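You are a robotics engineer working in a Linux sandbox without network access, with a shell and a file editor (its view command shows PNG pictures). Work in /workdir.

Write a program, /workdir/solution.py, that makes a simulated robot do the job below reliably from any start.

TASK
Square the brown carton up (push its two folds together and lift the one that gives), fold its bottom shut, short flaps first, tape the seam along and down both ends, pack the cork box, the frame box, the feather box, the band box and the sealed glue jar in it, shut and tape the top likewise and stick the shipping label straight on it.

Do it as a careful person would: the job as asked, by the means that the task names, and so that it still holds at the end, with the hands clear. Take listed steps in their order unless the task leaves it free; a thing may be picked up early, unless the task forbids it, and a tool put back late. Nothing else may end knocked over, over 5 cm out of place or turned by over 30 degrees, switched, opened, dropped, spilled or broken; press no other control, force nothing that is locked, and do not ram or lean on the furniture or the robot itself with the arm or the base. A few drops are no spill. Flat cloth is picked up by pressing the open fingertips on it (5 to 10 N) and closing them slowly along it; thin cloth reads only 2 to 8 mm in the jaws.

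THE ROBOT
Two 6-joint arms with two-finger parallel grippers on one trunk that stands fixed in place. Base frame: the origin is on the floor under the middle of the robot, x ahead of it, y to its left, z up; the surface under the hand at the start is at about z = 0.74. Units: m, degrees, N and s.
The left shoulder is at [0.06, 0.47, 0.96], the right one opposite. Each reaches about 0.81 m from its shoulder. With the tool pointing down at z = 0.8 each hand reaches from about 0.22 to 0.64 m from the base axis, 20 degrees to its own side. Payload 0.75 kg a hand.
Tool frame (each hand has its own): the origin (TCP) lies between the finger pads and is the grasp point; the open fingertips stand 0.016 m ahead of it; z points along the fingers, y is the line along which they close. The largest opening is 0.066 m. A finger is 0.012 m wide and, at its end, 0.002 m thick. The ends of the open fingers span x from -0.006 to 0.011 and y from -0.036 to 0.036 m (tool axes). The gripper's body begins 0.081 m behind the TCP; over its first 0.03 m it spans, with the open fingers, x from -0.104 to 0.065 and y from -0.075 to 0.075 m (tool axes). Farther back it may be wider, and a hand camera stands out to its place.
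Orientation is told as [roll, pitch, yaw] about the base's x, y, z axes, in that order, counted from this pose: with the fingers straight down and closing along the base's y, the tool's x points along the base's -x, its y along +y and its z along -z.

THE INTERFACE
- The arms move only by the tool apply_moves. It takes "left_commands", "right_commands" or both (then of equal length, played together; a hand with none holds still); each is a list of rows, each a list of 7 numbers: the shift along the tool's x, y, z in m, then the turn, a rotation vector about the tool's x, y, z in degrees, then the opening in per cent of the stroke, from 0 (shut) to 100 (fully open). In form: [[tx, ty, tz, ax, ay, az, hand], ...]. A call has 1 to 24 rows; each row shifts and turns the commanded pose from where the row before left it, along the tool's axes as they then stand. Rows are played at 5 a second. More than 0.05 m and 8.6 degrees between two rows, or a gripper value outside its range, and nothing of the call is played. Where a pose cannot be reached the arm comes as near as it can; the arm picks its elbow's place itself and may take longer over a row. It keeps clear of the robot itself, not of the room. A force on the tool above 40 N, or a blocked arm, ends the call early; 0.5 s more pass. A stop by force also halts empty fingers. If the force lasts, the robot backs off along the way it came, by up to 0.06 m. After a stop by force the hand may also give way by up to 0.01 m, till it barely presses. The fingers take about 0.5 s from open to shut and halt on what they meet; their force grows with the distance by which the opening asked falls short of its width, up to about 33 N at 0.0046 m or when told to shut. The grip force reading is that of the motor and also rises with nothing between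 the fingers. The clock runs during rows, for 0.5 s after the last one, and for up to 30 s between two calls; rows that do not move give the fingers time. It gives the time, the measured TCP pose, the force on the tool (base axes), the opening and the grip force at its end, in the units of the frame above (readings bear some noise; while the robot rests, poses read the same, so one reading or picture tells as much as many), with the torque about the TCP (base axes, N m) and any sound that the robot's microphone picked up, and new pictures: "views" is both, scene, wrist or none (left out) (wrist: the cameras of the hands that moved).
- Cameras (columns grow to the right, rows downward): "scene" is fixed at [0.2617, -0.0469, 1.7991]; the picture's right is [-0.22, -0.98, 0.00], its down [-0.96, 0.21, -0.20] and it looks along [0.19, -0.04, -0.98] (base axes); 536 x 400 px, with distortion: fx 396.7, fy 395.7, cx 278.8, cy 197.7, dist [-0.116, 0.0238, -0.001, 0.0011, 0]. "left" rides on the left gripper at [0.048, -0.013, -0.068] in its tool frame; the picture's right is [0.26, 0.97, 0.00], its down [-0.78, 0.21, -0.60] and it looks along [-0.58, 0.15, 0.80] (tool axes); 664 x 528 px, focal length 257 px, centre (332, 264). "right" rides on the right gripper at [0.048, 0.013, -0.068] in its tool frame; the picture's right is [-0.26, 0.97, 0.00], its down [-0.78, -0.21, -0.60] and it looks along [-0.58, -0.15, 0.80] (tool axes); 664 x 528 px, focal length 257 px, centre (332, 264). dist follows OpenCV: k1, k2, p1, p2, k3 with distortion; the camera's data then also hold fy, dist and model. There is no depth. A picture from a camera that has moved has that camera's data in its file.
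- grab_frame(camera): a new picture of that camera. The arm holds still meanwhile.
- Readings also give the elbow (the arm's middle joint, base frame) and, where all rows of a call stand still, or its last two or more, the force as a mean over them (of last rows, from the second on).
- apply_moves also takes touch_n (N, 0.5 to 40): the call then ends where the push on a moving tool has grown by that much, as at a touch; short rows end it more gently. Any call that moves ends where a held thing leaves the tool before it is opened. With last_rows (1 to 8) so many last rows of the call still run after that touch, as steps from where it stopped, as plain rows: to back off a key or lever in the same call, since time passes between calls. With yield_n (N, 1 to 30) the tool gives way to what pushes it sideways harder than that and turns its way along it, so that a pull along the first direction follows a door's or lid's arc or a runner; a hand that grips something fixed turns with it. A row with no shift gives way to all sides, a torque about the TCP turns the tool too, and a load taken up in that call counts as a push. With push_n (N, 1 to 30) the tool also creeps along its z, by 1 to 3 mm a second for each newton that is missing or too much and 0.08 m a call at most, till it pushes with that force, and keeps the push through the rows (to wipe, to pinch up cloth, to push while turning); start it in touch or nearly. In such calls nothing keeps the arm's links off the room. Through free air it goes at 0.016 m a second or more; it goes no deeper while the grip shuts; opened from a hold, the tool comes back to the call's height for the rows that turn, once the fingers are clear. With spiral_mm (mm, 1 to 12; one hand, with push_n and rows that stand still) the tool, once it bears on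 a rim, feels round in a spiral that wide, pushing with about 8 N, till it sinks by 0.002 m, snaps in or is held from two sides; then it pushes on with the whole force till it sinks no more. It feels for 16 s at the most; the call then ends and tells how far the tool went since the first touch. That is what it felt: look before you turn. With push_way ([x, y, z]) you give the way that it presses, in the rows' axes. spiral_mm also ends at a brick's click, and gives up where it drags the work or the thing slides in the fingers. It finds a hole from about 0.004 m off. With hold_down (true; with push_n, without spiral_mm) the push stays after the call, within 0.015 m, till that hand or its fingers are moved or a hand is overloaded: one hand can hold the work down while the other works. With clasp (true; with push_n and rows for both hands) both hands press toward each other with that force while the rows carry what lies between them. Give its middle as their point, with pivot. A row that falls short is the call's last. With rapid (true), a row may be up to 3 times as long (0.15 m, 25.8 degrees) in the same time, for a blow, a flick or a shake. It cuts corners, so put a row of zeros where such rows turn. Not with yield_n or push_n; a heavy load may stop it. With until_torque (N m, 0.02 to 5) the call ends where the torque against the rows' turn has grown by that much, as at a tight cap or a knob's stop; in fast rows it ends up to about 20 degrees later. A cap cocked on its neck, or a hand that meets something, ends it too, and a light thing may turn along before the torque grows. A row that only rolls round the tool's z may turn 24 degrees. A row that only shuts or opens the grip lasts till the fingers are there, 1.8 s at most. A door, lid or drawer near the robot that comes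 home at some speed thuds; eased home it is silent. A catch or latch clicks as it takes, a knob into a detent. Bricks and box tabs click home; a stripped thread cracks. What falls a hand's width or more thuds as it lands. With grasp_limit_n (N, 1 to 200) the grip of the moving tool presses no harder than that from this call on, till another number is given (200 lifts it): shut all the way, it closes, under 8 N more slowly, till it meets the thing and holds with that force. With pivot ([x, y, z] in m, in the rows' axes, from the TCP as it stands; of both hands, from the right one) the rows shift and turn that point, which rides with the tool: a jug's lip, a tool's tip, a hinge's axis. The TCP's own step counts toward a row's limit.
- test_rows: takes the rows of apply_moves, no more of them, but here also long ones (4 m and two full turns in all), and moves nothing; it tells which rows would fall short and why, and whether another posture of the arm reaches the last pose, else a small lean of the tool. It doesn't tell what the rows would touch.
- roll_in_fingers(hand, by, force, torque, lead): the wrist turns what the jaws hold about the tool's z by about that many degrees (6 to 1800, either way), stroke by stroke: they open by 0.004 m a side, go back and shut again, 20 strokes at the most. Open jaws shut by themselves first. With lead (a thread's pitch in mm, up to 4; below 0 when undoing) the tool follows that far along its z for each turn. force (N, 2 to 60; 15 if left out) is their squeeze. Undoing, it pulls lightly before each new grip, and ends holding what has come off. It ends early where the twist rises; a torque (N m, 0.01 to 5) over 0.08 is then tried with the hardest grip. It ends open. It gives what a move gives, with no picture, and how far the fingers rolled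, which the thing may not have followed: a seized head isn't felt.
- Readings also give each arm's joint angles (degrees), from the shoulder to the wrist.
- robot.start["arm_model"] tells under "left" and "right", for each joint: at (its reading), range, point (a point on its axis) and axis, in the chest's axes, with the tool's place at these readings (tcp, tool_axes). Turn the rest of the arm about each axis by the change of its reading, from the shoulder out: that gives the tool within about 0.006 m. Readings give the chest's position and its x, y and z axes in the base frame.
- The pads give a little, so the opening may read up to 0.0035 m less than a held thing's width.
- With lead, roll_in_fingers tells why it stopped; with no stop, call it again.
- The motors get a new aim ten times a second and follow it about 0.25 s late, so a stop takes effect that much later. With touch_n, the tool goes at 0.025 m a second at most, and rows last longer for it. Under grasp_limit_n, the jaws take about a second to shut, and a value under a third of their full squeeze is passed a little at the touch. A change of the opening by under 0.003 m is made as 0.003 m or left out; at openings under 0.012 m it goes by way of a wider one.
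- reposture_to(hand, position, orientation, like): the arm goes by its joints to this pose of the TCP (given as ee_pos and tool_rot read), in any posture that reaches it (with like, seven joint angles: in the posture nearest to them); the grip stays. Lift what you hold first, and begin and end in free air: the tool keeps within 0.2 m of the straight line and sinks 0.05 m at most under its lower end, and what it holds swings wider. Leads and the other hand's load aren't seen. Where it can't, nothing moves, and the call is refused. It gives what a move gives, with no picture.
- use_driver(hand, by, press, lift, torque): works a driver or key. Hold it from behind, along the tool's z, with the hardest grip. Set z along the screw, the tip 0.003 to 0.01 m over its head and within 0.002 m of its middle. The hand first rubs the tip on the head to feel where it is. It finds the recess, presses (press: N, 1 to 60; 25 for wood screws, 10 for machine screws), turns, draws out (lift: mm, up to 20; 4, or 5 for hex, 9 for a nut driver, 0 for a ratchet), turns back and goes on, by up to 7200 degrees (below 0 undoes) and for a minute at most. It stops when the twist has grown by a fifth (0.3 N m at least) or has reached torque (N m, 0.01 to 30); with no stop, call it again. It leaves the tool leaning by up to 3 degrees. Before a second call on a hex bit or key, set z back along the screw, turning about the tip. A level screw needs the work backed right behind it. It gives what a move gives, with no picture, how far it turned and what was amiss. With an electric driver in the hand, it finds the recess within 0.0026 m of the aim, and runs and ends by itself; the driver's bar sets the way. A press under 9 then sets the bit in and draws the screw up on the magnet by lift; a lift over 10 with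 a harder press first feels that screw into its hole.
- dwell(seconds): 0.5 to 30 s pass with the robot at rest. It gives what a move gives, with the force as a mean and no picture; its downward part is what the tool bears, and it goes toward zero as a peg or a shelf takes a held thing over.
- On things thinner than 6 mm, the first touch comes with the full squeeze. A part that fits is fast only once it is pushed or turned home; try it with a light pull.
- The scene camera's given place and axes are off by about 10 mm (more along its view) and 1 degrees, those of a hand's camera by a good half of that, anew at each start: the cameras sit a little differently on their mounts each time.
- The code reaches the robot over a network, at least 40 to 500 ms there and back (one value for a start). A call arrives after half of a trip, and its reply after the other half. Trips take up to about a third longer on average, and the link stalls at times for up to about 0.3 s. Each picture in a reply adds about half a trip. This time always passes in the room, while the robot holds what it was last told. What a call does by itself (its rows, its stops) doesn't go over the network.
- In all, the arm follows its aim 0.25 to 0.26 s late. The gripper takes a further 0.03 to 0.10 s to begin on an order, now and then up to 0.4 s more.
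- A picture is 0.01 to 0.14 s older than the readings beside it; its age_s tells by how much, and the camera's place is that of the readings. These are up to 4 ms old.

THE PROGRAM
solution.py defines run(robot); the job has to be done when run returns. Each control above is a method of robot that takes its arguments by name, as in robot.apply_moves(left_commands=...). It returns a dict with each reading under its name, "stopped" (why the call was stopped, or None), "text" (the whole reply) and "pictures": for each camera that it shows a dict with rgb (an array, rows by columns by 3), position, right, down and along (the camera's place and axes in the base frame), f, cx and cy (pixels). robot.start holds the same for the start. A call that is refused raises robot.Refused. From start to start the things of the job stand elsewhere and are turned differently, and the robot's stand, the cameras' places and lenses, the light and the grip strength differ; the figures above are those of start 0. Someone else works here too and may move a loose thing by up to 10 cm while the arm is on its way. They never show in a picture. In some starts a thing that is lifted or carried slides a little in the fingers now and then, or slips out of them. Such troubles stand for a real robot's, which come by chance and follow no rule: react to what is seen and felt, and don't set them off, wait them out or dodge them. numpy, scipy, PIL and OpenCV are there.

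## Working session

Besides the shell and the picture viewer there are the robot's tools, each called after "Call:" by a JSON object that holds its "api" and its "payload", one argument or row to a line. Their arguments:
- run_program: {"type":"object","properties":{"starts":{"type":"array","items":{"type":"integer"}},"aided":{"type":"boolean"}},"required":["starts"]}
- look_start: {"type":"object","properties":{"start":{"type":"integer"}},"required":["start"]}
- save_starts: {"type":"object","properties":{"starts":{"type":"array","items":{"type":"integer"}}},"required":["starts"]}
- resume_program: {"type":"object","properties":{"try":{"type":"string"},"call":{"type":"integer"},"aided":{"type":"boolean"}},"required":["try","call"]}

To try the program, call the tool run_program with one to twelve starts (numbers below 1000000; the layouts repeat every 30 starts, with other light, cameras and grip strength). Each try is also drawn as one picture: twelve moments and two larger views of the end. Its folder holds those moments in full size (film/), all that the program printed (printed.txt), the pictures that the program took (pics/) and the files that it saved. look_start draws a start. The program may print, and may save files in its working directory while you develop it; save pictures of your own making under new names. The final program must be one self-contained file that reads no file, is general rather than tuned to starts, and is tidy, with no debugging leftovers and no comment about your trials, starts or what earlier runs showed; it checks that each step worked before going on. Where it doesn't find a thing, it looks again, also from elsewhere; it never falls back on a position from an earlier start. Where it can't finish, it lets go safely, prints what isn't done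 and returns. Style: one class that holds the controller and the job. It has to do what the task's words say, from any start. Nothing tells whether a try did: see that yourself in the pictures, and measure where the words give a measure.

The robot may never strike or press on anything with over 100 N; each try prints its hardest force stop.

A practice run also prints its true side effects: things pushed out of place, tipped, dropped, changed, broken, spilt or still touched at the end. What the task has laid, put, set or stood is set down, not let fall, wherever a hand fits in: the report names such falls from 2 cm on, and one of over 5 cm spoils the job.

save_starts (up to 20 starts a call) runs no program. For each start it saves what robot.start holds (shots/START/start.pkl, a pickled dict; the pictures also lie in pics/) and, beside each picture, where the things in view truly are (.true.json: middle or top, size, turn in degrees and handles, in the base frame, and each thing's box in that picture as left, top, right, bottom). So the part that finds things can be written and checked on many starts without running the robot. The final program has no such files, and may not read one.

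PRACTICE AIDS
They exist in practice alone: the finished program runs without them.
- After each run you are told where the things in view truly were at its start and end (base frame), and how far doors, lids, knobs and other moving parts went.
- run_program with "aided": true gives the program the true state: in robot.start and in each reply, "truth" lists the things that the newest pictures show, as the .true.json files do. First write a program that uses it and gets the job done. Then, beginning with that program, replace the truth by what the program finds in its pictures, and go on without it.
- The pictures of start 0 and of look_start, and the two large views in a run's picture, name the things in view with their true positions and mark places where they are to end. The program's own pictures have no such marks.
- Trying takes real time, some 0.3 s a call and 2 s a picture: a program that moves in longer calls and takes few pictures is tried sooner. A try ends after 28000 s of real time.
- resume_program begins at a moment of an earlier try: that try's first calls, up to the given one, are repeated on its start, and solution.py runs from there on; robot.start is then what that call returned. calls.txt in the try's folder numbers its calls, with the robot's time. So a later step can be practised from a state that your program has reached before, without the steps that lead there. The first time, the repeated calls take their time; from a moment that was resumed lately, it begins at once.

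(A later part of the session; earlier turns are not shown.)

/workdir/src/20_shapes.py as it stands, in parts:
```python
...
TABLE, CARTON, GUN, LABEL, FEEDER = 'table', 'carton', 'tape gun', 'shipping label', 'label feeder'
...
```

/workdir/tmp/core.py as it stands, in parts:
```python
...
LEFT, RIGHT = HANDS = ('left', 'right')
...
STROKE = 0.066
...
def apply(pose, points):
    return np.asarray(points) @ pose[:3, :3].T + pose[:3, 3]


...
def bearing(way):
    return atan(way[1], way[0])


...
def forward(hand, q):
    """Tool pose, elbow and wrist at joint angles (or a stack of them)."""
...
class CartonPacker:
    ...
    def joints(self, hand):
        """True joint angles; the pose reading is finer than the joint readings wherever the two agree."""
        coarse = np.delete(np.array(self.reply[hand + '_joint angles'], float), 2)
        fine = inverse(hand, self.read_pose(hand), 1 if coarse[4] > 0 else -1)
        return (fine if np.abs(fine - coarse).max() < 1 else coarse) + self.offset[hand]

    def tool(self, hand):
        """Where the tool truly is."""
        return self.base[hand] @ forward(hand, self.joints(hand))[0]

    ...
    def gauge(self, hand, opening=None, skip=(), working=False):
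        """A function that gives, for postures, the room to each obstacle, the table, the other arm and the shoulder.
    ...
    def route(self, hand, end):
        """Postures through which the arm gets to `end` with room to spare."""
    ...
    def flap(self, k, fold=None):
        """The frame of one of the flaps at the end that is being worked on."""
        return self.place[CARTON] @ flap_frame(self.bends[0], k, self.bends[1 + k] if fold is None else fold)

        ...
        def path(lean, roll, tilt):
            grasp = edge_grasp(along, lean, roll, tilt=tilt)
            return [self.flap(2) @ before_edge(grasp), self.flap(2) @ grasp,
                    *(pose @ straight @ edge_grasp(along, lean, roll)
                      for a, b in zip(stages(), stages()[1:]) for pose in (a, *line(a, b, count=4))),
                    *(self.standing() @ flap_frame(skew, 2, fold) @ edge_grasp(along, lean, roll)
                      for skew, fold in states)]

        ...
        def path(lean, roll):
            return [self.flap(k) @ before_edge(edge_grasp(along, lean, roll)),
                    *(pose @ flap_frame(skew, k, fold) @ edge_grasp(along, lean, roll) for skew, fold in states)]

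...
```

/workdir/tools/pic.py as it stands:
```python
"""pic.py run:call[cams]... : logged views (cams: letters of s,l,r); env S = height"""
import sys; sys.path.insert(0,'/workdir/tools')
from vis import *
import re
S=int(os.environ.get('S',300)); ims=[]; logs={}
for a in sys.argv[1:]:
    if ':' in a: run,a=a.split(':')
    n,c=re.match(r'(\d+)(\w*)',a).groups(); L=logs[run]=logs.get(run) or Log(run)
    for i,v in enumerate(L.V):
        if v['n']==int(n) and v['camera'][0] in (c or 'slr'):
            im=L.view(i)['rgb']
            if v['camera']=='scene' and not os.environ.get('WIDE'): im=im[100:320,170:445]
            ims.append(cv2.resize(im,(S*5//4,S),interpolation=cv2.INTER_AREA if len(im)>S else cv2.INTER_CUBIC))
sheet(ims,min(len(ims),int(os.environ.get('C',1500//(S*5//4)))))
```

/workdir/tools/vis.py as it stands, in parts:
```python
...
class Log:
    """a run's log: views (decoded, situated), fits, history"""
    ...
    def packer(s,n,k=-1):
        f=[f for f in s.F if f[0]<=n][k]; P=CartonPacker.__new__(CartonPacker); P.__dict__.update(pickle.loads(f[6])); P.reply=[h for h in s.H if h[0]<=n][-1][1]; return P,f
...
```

```bash
cd /workdir && cat src/dev.py | cut -c1-200; sed -n 1,30p tools/vis.py | cut -c1-200
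```

```text
import pickle, time, traceback, zlib, resource
np.set_printoptions(precision=3, suppress=True, linewidth=200)
F = lambda v, k=1: ','.join('%.0f' % (x * k) for x in v)
TRUE = {CARTON: 'brown carton', GUN: 'red tape gun', JAR: 'sealed glue jar'}


class Spy:
    def __init__(s, robot):
        s.r, s.start, s.Refused, s.n, s.T, s.hist = robot, robot.start, robot.Refused, 0, {}, []

    def __getattr__(s, name):
        def call(**k):
            r = getattr(s.r, name)(**k); s.n += 1
            if r.get('truth'): s.T = {t['name']: t for t in r['truth']}
            s.hist.append((s.n, {a: b for a, b in r.items() if a != 'pictures'}, dict(s.P.aim), [f.name for f in traceback.extract_stack()][-8:]))
            x = [l[:160] for l in r['text'].split('\n') if not l.startswith(('time_s', 'left_', 'right_', 'chest', 'left joints allow', 'right joints allow', 'stops so far', 'heard: rip'))]
            if x and name != 'grab_frame': print('  NOTE', s.n, *x)
            return r
        return call


class Dev(CartonPacker):
    sh = np.zeros(3); views = []; fits = []; marks = {}

    def true_carton(s):
        T = {k.replace('brown carton ', ''): t for k, t in s.robot.T.items() if 'brown carton' in k}
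        a = [180 - t['now'] if k == 'back wall' else t['now'] for k, t in T.items() if 'wall' in k]
        if len(T) < 4 or not a: return None
        d, o = vec(cos(a[0]), 0, sin(a[0])), vec(sin(a[0]), 0, -cos(a[0])); A, P = [], []
        W = {'front': -.075 * d - .00175 * Z, 'back': .075 * d + .00175 * Z, 'left': -.105 * X - .00175 * o, 'right': .105 * X + .00175 * o}
        for k, t in T.items():
            w = k.split()
            if k == 'brown carton': A.append(W['front']); P.append(t['centre'])
            elif w[-1] == 'wall': A.append(W[w[0]]); P.append(t['centre'])
            elif w[-1] == 'flap': A.append(W[w[0]] + Y * (.0505 if w[0] in ('front', 'back') else .047) * (1 if w[1] == 'top' else -1)); P.append(t['pivot'])
        A, P = np.array(A), np.array(P); R = Rotation.align_vectors(P - P.mean(0), A - A.mean(0))[0].as_matrix()
        return P.mean(0) - R @ A.mean(0) + s.sh, R, a[0], ' '.join(k[0] + k.split()[1][0] + '%.0f' % t['now'] for k, t in sorted(T.items(), key=lambda x: x[0].split()[1:2]) if 'flap' in k and abs(t['n

    def err(s, name):
        p = s.pose_of(name)
        if name == CARTON:
            t = s.true_carton()
            if not t: return '?'
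            return f'at {F(t[0], 1e3)}/{bearing(t[1][:, 0]):.0f} nz{np.degrees(np.arcsin(t[1][2, 1])):.0f} err {F(p[:3, 3] - t[0], 1e3)}/{wrap(bearing(p[:3, 0]) - bearing(t[1][:, 0]), 180):.1f} sq {t[
        t = s.robot.T.get(TRUE.get(name, name))
        if not t: return '?'
        if name == LABEL: return f"yaw {t['yaw'] + 90:.0f}({bearing(p[:3, 0]):.1f}) off {F((vec(*t['centre']) + s.sh - p[:3, 3]) @ p[:3, :3], 1e3)} tilt{t['tilt']} {t['foot_top_z']}"
        return f"err {F(apply(p, vec(-.1405, .0495, 0) * (name == GUN)) - t['centre'] - s.sh, 1e3)}/{wrap(bearing(p[:3, 0]) - t['yaw'], 90) * (name != JAR):.0f}" + f" tilt{t['tilt']}" * bool(t['tilt']

    def trace(s, tag='', name=CARTON):
        if not isinstance(s.robot, Spy): return
        if tag == 'MISHAP': import sys; tag += ' ' + ' '.join(f'{f.name}:{f.lineno}' for f in traceback.extract_tb(sys.exc_info()[2])[1:])
        if s.err(name) == '?' and 'truth' in s.robot.start: s.robot.grab_frame(camera='scene')
        print(' ', s.robot.n, tag, s.err(name), *[h[0] + ' e' + F(s.tool(h)[:3, 3] - s.goal(h)[:3, 3], 1e3) + ' F' + F(s.reply[h + '_ft_force']) for h in HANDS if abs(s.goal(h)[1, 3]) < .55])

    def look(s, *c):
        V = super().look(*c)
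        for v in V: v['id'] = len(s.views); s.views.append({**v, 'n': s.robot.n, 'rgb': cv2.imencode('.png', v['rgb'])[1], 'truth': s.robot.T})
        return V

    def state(s): return pickle.dumps({k: v for k, v in s.__dict__.items() if k not in ('robot', 'reply')})

    def fit(s, name, views, *a, **k):
        r = super().fit(name, views, *a, **k); s.share = r[0]
        s.fits.append((s.robot.n, name, [v['id'] for v in views], a, k, r, s.state())); return r

    def see(s, name, *a, **k):
        n = len(s.fits); r = super().see(name, *a, **k)
        print(' ', s.robot.n, 'see', name[:5], 'sh%.2f x%d d%.0f' % (s.share, len(s.fits) - n, r * 1e3), s.err(name)); return r

    def survey(s):
        super().survey(); T = {k: t for v in s.views for k, t in v['truth'].items()}
        if T:
            s.sh = np.mean([s.place[n][:3, 3] - T[TRUE.get(n, n)]['centre'] for n in (*GOODS, LABEL)], 0); s.robot.T = T
            print('  sh', F(s.sh, 1e3), 'edges', s.edges, *[n[:3] + ' ' + s.err(n) for n in s.place if n != FEEDER])


def run(robot):
    spy = Spy(robot); spy.P = P = Dev(spy); k0 = 0
    if globals().get('STATE'):
        k0, spy.n, st = pickle.loads(zlib.decompress(STATE)); P.__dict__.update(pickle.loads(st))
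    try:
        if 'main' in globals(): k0 = k = main(P) or 99
        for k, (what, step) in list(enumerate(P.steps()))[k0:]:
            P.marks[k] = (k, spy.n, P.state())
            if k >= globals().get('STOP', 99): break
            print('STEP', k, what, 'call', spy.n, time.strftime('%X'), 'cpu %d' % time.process_time(), 'pics', len(P.views)); P.attempt(step) if globals().get('RETRY') else step()
        else: P.marks[k + 1] = (k + 1, spy.n, P.state()); print('ALL DONE', spy.n)
    except Exception as e:
        print('ERR', spy.n, repr(e)[:200], [f'{f.name}:{f.lineno}' for f in traceback.extract_tb(e.__traceback__)][1:])
    print('END', time.strftime('%X'), 'cpu %d' % time.process_time(), 'pics', len(P.views), 'MB', resource.getrusage(0).ru_maxrss >> 10, 'gripN', max(h[1].get('right_gripper_force', 0) for h in spy.hi
import sys,pickle,time,os,glob; sys.path.insert(0,'/workdir/tmp')
from core import *
np.set_printoptions(precision=3,suppress=True,linewidth=200)
def overlay(P,v,names,crop=None,size=400,full=False):
    S=3; im=cv2.resize(v['rgb'],None,fx=S,fy=S,interpolation=cv2.INTER_CUBIC); A=[]
    for n in names:
        parts={c:P.pose_of(n)@b for c,b in P.parts(n).items()}
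        for c,b in parts.items():
            if not c: continue
            sm=edge_points(b,.005); scr=np.concatenate([P.obstacles([n]),*(x for k,x in parts.items() if k!=c)])
            if full: q=on_boxes(b,*sm[:2]); px=project(v,q[in_sight(v,q,np.concatenate([scr,b]))])
            else: i,px,nr=outline(v,b,sm,scr)
            A+=list(px)
            for p in px: cv2.circle(im,tuple(np.int32((p+.5)*S)),1,(0,255,255),-1)
    if crop and len(A):
        A=np.array(A); m=(A.min(0)+A.max(0))/2*S; r=np.ptp(A,axis=0).max()/2*S+30; k=size/2/r
        return cv2.warpAffine(cv2.GaussianBlur(im,(0,0),max(.01,.4/k-.3)),np.array([[k,0,size/2-k*m[0]],[0,k,size/2-k*m[1]]]),(size,size))
    return cv2.resize(im,(size,size) if crop else (size,size*4//5),interpolation=cv2.INTER_AREA)
def sheet(ims,cols):
    ims=ims+[0*ims[0]]*(-len(ims)%cols); cv2.imwrite('/workdir/tmp/a.png',np.vstack([np.hstack(ims[i:i+cols]) for i in range(0,len(ims),cols)])[...,::-1])
class Log:
    """a run's log: views (decoded, situated), fits, history"""
    def __init__(s,run):
        s.d=glob.glob(f'/workdir/runs/{run}')[0]; s.V,s.F,s.H=pickle.load(open(s.d+'/log.pkl','rb'))
    def view(s,i): v=dict(s.V[i]); v['rgb']=cv2.imdecode(v['rgb'],1); return v
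    def packer(s,n,k=-1):
        f=[f for f in s.F if f[0]<=n][k]; P=CartonPacker.__new__(CartonPacker); P.__dict__.update(pickle.loads(f[6])); P.reply=[h for h in s.H if h[0]<=n][-1][1]; return P,f
    def show(s,n,crop=True,size=400,full=False,k=-1):
        P,f=s.packer(n,k); P.place[f[1]]=f[5][1]; P.bends=f[5][2]; P.held={h:x for h,x in P.held.items() if x[0]!=f[1]}
        return [overlay(P,s.view(i),[f[1]],crop,size,full) for i in f[2]]
```

```bash
cd /workdir && cat > tmp/t1.py <<'E'
import sys; sys.path.insert(0,'/workdir/tools')
from vis import *
L=Log('112_start43')
P,f=L.packer(678); P.place[CARTON]=f[5][1]; P.bends=f[5][2]
H={h[0]:h for h in L.H}
for n in range(676,683): print(n,H[n][3][-5:-1],H[n][2]['right'])
P.opening[RIGHT]=STROKE
end=H[679][2]['right']; st=P.aim[RIGHT]
r=P.route(RIGHT,end); print(r)
room=P.gauge(RIGHT)
Fl=np.linalg.inv(P.flap(2))
for stop in r:
    for q in np.linspace(st,stop,12):
        T=Fl@P.base[RIGHT]@forward(RIGHT,q)[0]
        print((1e3*apply(T,(.004,.034,.016))).round(),(1e3*apply(T,(.004,-.034,.016))).round(),'%.0f'%(1e3*room(q[None]).min()))
    st=stop
E
python3 tmp/t1.py 2>&1 | tail -50
```

```text
676 ['leave_flap', 'grip', 'play', 'send'] [ 26.253   5.004 126.777  49.933  42.219  21.486]
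677 ['go_by', 'go', 'play', 'send'] [ 24.036  -4.177 127.861  43.949  49.038  28.083]
678 ['look', 'look', 'play', 'send'] [ 24.036  -4.177 127.861  43.949  49.038  28.083]
679 ['move', 'travel', 'play', 'send'] [ 35.207 -10.6   144.9    28.563  18.531  47.322]
680 ['move', 'travel', 'play', 'send'] [ 35.207 -10.6   144.9    28.563  18.531  47.322]
681 ['move', 'travel', 'play', 'send'] [ 35.207 -10.6   144.9    28.563  18.531  47.322]
682 ['look', 'look', 'play', 'send'] [ 35.207 -10.6   144.9    28.563  18.531  47.322]
[array([ 27.31 , -24.264, 133.139,  49.044,  23.026,  17.07 ]), array([ 35.207, -10.6  , 144.9  ,  28.563,  18.531,  47.322])]
[-1. 34. 86.] [ -1. -34.  85.] 37
[ 2. 42. 93.] [  3. -26.  89.] 33
[  6.  50. 100.] [  8. -17.  94.] 32
[  9.  58. 109.] [13. -9. 99.] 34
[ 13.  66. 117.] [ 17.  -1. 105.] 39
[ 16.  73. 127.] [ 22.   7. 111.] 46
[ 20.  80. 137.] [ 27.  15. 119.] 54
[ 23.  87. 147.] [ 31.  23. 126.] 63
[ 26.  93. 158.] [ 36.  30. 135.] 73
[ 29.  99. 170.] [ 41.  37. 144.] 83
[ 32. 104. 182.] [ 45.  44. 154.] 80
[ 35. 109. 194.] [ 49.  50. 164.] 73
[ 35. 109. 194.] [ 49.  50. 164.] 73
[ 33.  99. 179.] [ 45.  38. 151.] 75
[ 30.  89. 164.] [ 41.  27. 138.] 74
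[ 28.  78. 149.] [ 37.  15. 126.] 61
[ 25.  67. 135.] [ 32.   3. 115.] 50
[ 21.  55. 122.] [ 28. -10. 105.] 41
[ 18.  43. 110.] [ 23. -23.  95.] 38
[15. 31. 98.] [ 19. -36.  86.] 41
[11. 18. 87.] [ 14. -49.  77.] 29
[ 7.  5. 76.] [  9. -63.  70.] 14
[ 4. -8. 67.] [  5. -76.  63.] 3
[ -0. -22.  58.] [ -0. -90.  57.] 10
```

```bash
cd /workdir && cat > tmp/t1.py <<'E'
import sys; sys.path.insert(0,'/workdir/tools')
from vis import *
for run,ns in (('112_start44',(105,106,107,135,136,164,165,193,194)),('112_start43',None),('112_start51',None),('110_start34',None),('111_start46',None),('112_start47',None)):
    L=Log(run)
    H={h[0]:h for h in L.H}
    if ns is None:
        ns=[int(l.split()[0]) for l in open(L.d+'/printed.txt') if re.match(r' *\d+ z-?\d',l)]
    print(run)
    for n in ns:
        P,f=L.packer(n); T=P.tool(RIGHT)
        print(n,H[n][2]['right'].round(1),(P.joints(RIGHT)-H[n][2]['right']).round(1),'slope %.0f az %.0f'%(np.degrees(np.arcsin(-T[2,2])),bearing(T[:3,2])), 'y',T[:3,1].round(2),H[n][1]['right_ft_force'],H[n][1]['right_moment'])
E
python3 tmp/t1.py 2>&1 | tail -50 | cut -c1-220; python3 tools/pic.py 112_start44:189s 189r 196s 196l
```

```text
112_start44
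105 [ 26.   16.3 151.5 126.5  33.1 -74.8] [ 0.4  0.1  0.   0.4 -0.5 -0.4] slope 49 az 67 y [0.29 0.7  0.66] [-2.3, -2.3, -1.5] [0.18, -0.04, 0.09]
106 [ 26.   20.9 151.1 131.3  35.7 -80.5] [ 0.5 -0.3 -0.2 -0.4 -0.5  1. ] slope 49 az 68 y [0.29 0.69 0.66] [-2.2, -0.7, 4.5] [-0.23, 0.03, 0.03]
107 [ 29.   21.6 148.4 132.7  34.3 -78.6] [-1.8 -0.7  1.4 -1.9 -0.3  1.1] slope 49 az 67 y [0.31 0.69 0.65] [-3.4, -1.5, 6.7] [-0.47, 0.23, -0.19]
135 [ 25.   21.  150.7 130.5  35.6 -80.1] [ 0.6 -0.2 -0.1  0.4 -0.6  0.1] slope 49 az 67 y [0.3  0.69 0.66] [-2.6, -1.9, 4.9] [-0.21, 0.04, 0.03]
136 [ 28.   21.7 148.1 132.   34.2 -78.2] [-2.3 -1.1  2.1 -1.9 -0.3  0.9] slope 49 az 67 y [0.32 0.69 0.65] [-3.6, -2.4, 7.4] [-0.48, 0.28, -0.11]
164 [ 24.3  21.  150.5 130.3  35.4 -79.8] [ 0.1  0.2 -0.2 -0.5  0.1  0.2] slope 48 az 67 y [0.3  0.69 0.66] [-5.5, -2.0, 7.0] [-0.28, 0.14, -0.02]
165 [ 27.3  21.8 147.9 131.7  34.1 -77.9] [-2.8 -0.8  2.1 -2.8  0.5  1.1] slope 49 az 67 y [0.33 0.68 0.66] [-3.5, -3.5, 7.9] [-0.55, 0.22, -0.15]
193 [ 24.9  21.  150.5 132.3  35.2 -80.1] [ 0.  -0.1  0.2  0.6 -0.1 -0.6] slope 48 az 64 y [0.32 0.68 0.66] [-2.0, -1.1, 4.0] [-0.21, 0.07, 0.0]
194 [ 27.8  21.8 147.8 133.6  33.8 -78.2] [-0.8 -0.4  0.8  0.1 -0.5 -0.4] slope 49 az 64 y [0.33 0.68 0.66] [-11.3, -17.3, 22.8] [-0.68, 0.61, 0.17]
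112_start43
106 [ 25.4   8.  156.1  87.4  16.1 -43.8] [-0.2  0.1 -0.6 -2.4  0.3  1.8] slope 68 az 75 y [0.25 0.9  0.37] [-1.4, -0.1, 1.0] [0.18, 0.08, 0.02]
107 [ 28.1   9.3 153.2  84.9  15.6 -38.4] [-0.3  0.5  0.  -1.1 -0.6  0.6] slope 69 az 74 y [0.26 0.9  0.36] [-6.6, -10.1, 1.8] [0.02, 0.2, 0.04]
112_start51
126 [ 12.4  10.1 155.   74.2  20.5 -47. ] [-0.2 -0.5 -0.4 -1.2  0.3  1. ] slope 68 az 77 y [0.19 0.91 0.37] [-3.4, 0.2, 3.0] [0.13, 0.07, 0.1]
127 [ 16.2  11.1 152.7  74.2  20.1 -43.1] [-1.5  0.   0.  -1.7 -0.3  1.5] slope 69 az 77 y [0.22 0.91 0.36] [-8.8, -14.8, 3.7] [-0.1, 0.23, -0.06]
110_start34
113 [ -2.6  21.5 144.9  96.   38.4 -69.4] [ 0.3  0.2  0.   0.5 -0.3 -0.3] slope 49 az 66 y [0.31 0.68 0.66] [-3.6, 0.4, 4.4] [-0.23, 0.03, -0.03]
114 [  1.2  22.  143.5  98.8  37.6 -68.2] [-0.6  0.3  0.1 -0.  -0.3  0. ] slope 49 az 65 y [0.32 0.68 0.66] [-10.1, -10.5, 12.3] [-0.3, 0.27, 0.11]
111_start46
159 [  8.6  19.3 153.6 113.7  38.3 -79.9] [ 0.6  0.1 -0.   1.  -0.3 -0.4] slope 49 az 67 y [0.29 0.69 0.66] [-2.2, -1.2, 3.4] [-0.23, 0.09, 0.03]
160 [ 12.7  19.8 151.7 116.6  37.4 -78.3] [-0.6  0.5  0.1 -0.1 -0.1 -0. ] slope 49 az 67 y [0.3  0.69 0.66] [-7.0, -7.7, 9.5] [-0.07, 0.13, 0.09]
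112_start47
93 [ -1.5  31.6 119.4  60.7  49.4 -49.7] [ 0.2 -0.2  0.  -0.3 -0.3  0.5] slope 49 az 89 y [0.02 0.75 0.66] [-2.8, -0.6, 3.6] [0.09, 0.08, 0.13]
94 [  1.3  31.7 119.3  62.8  48.3 -49. ] [-0.6 -0.1 -0.  -0.8 -0.   0.8] slope 49 az 89 y [0.02 0.75 0.66] [-4.5, -5.7, 3.0] [-0.06, 0.07, 0.1]
```

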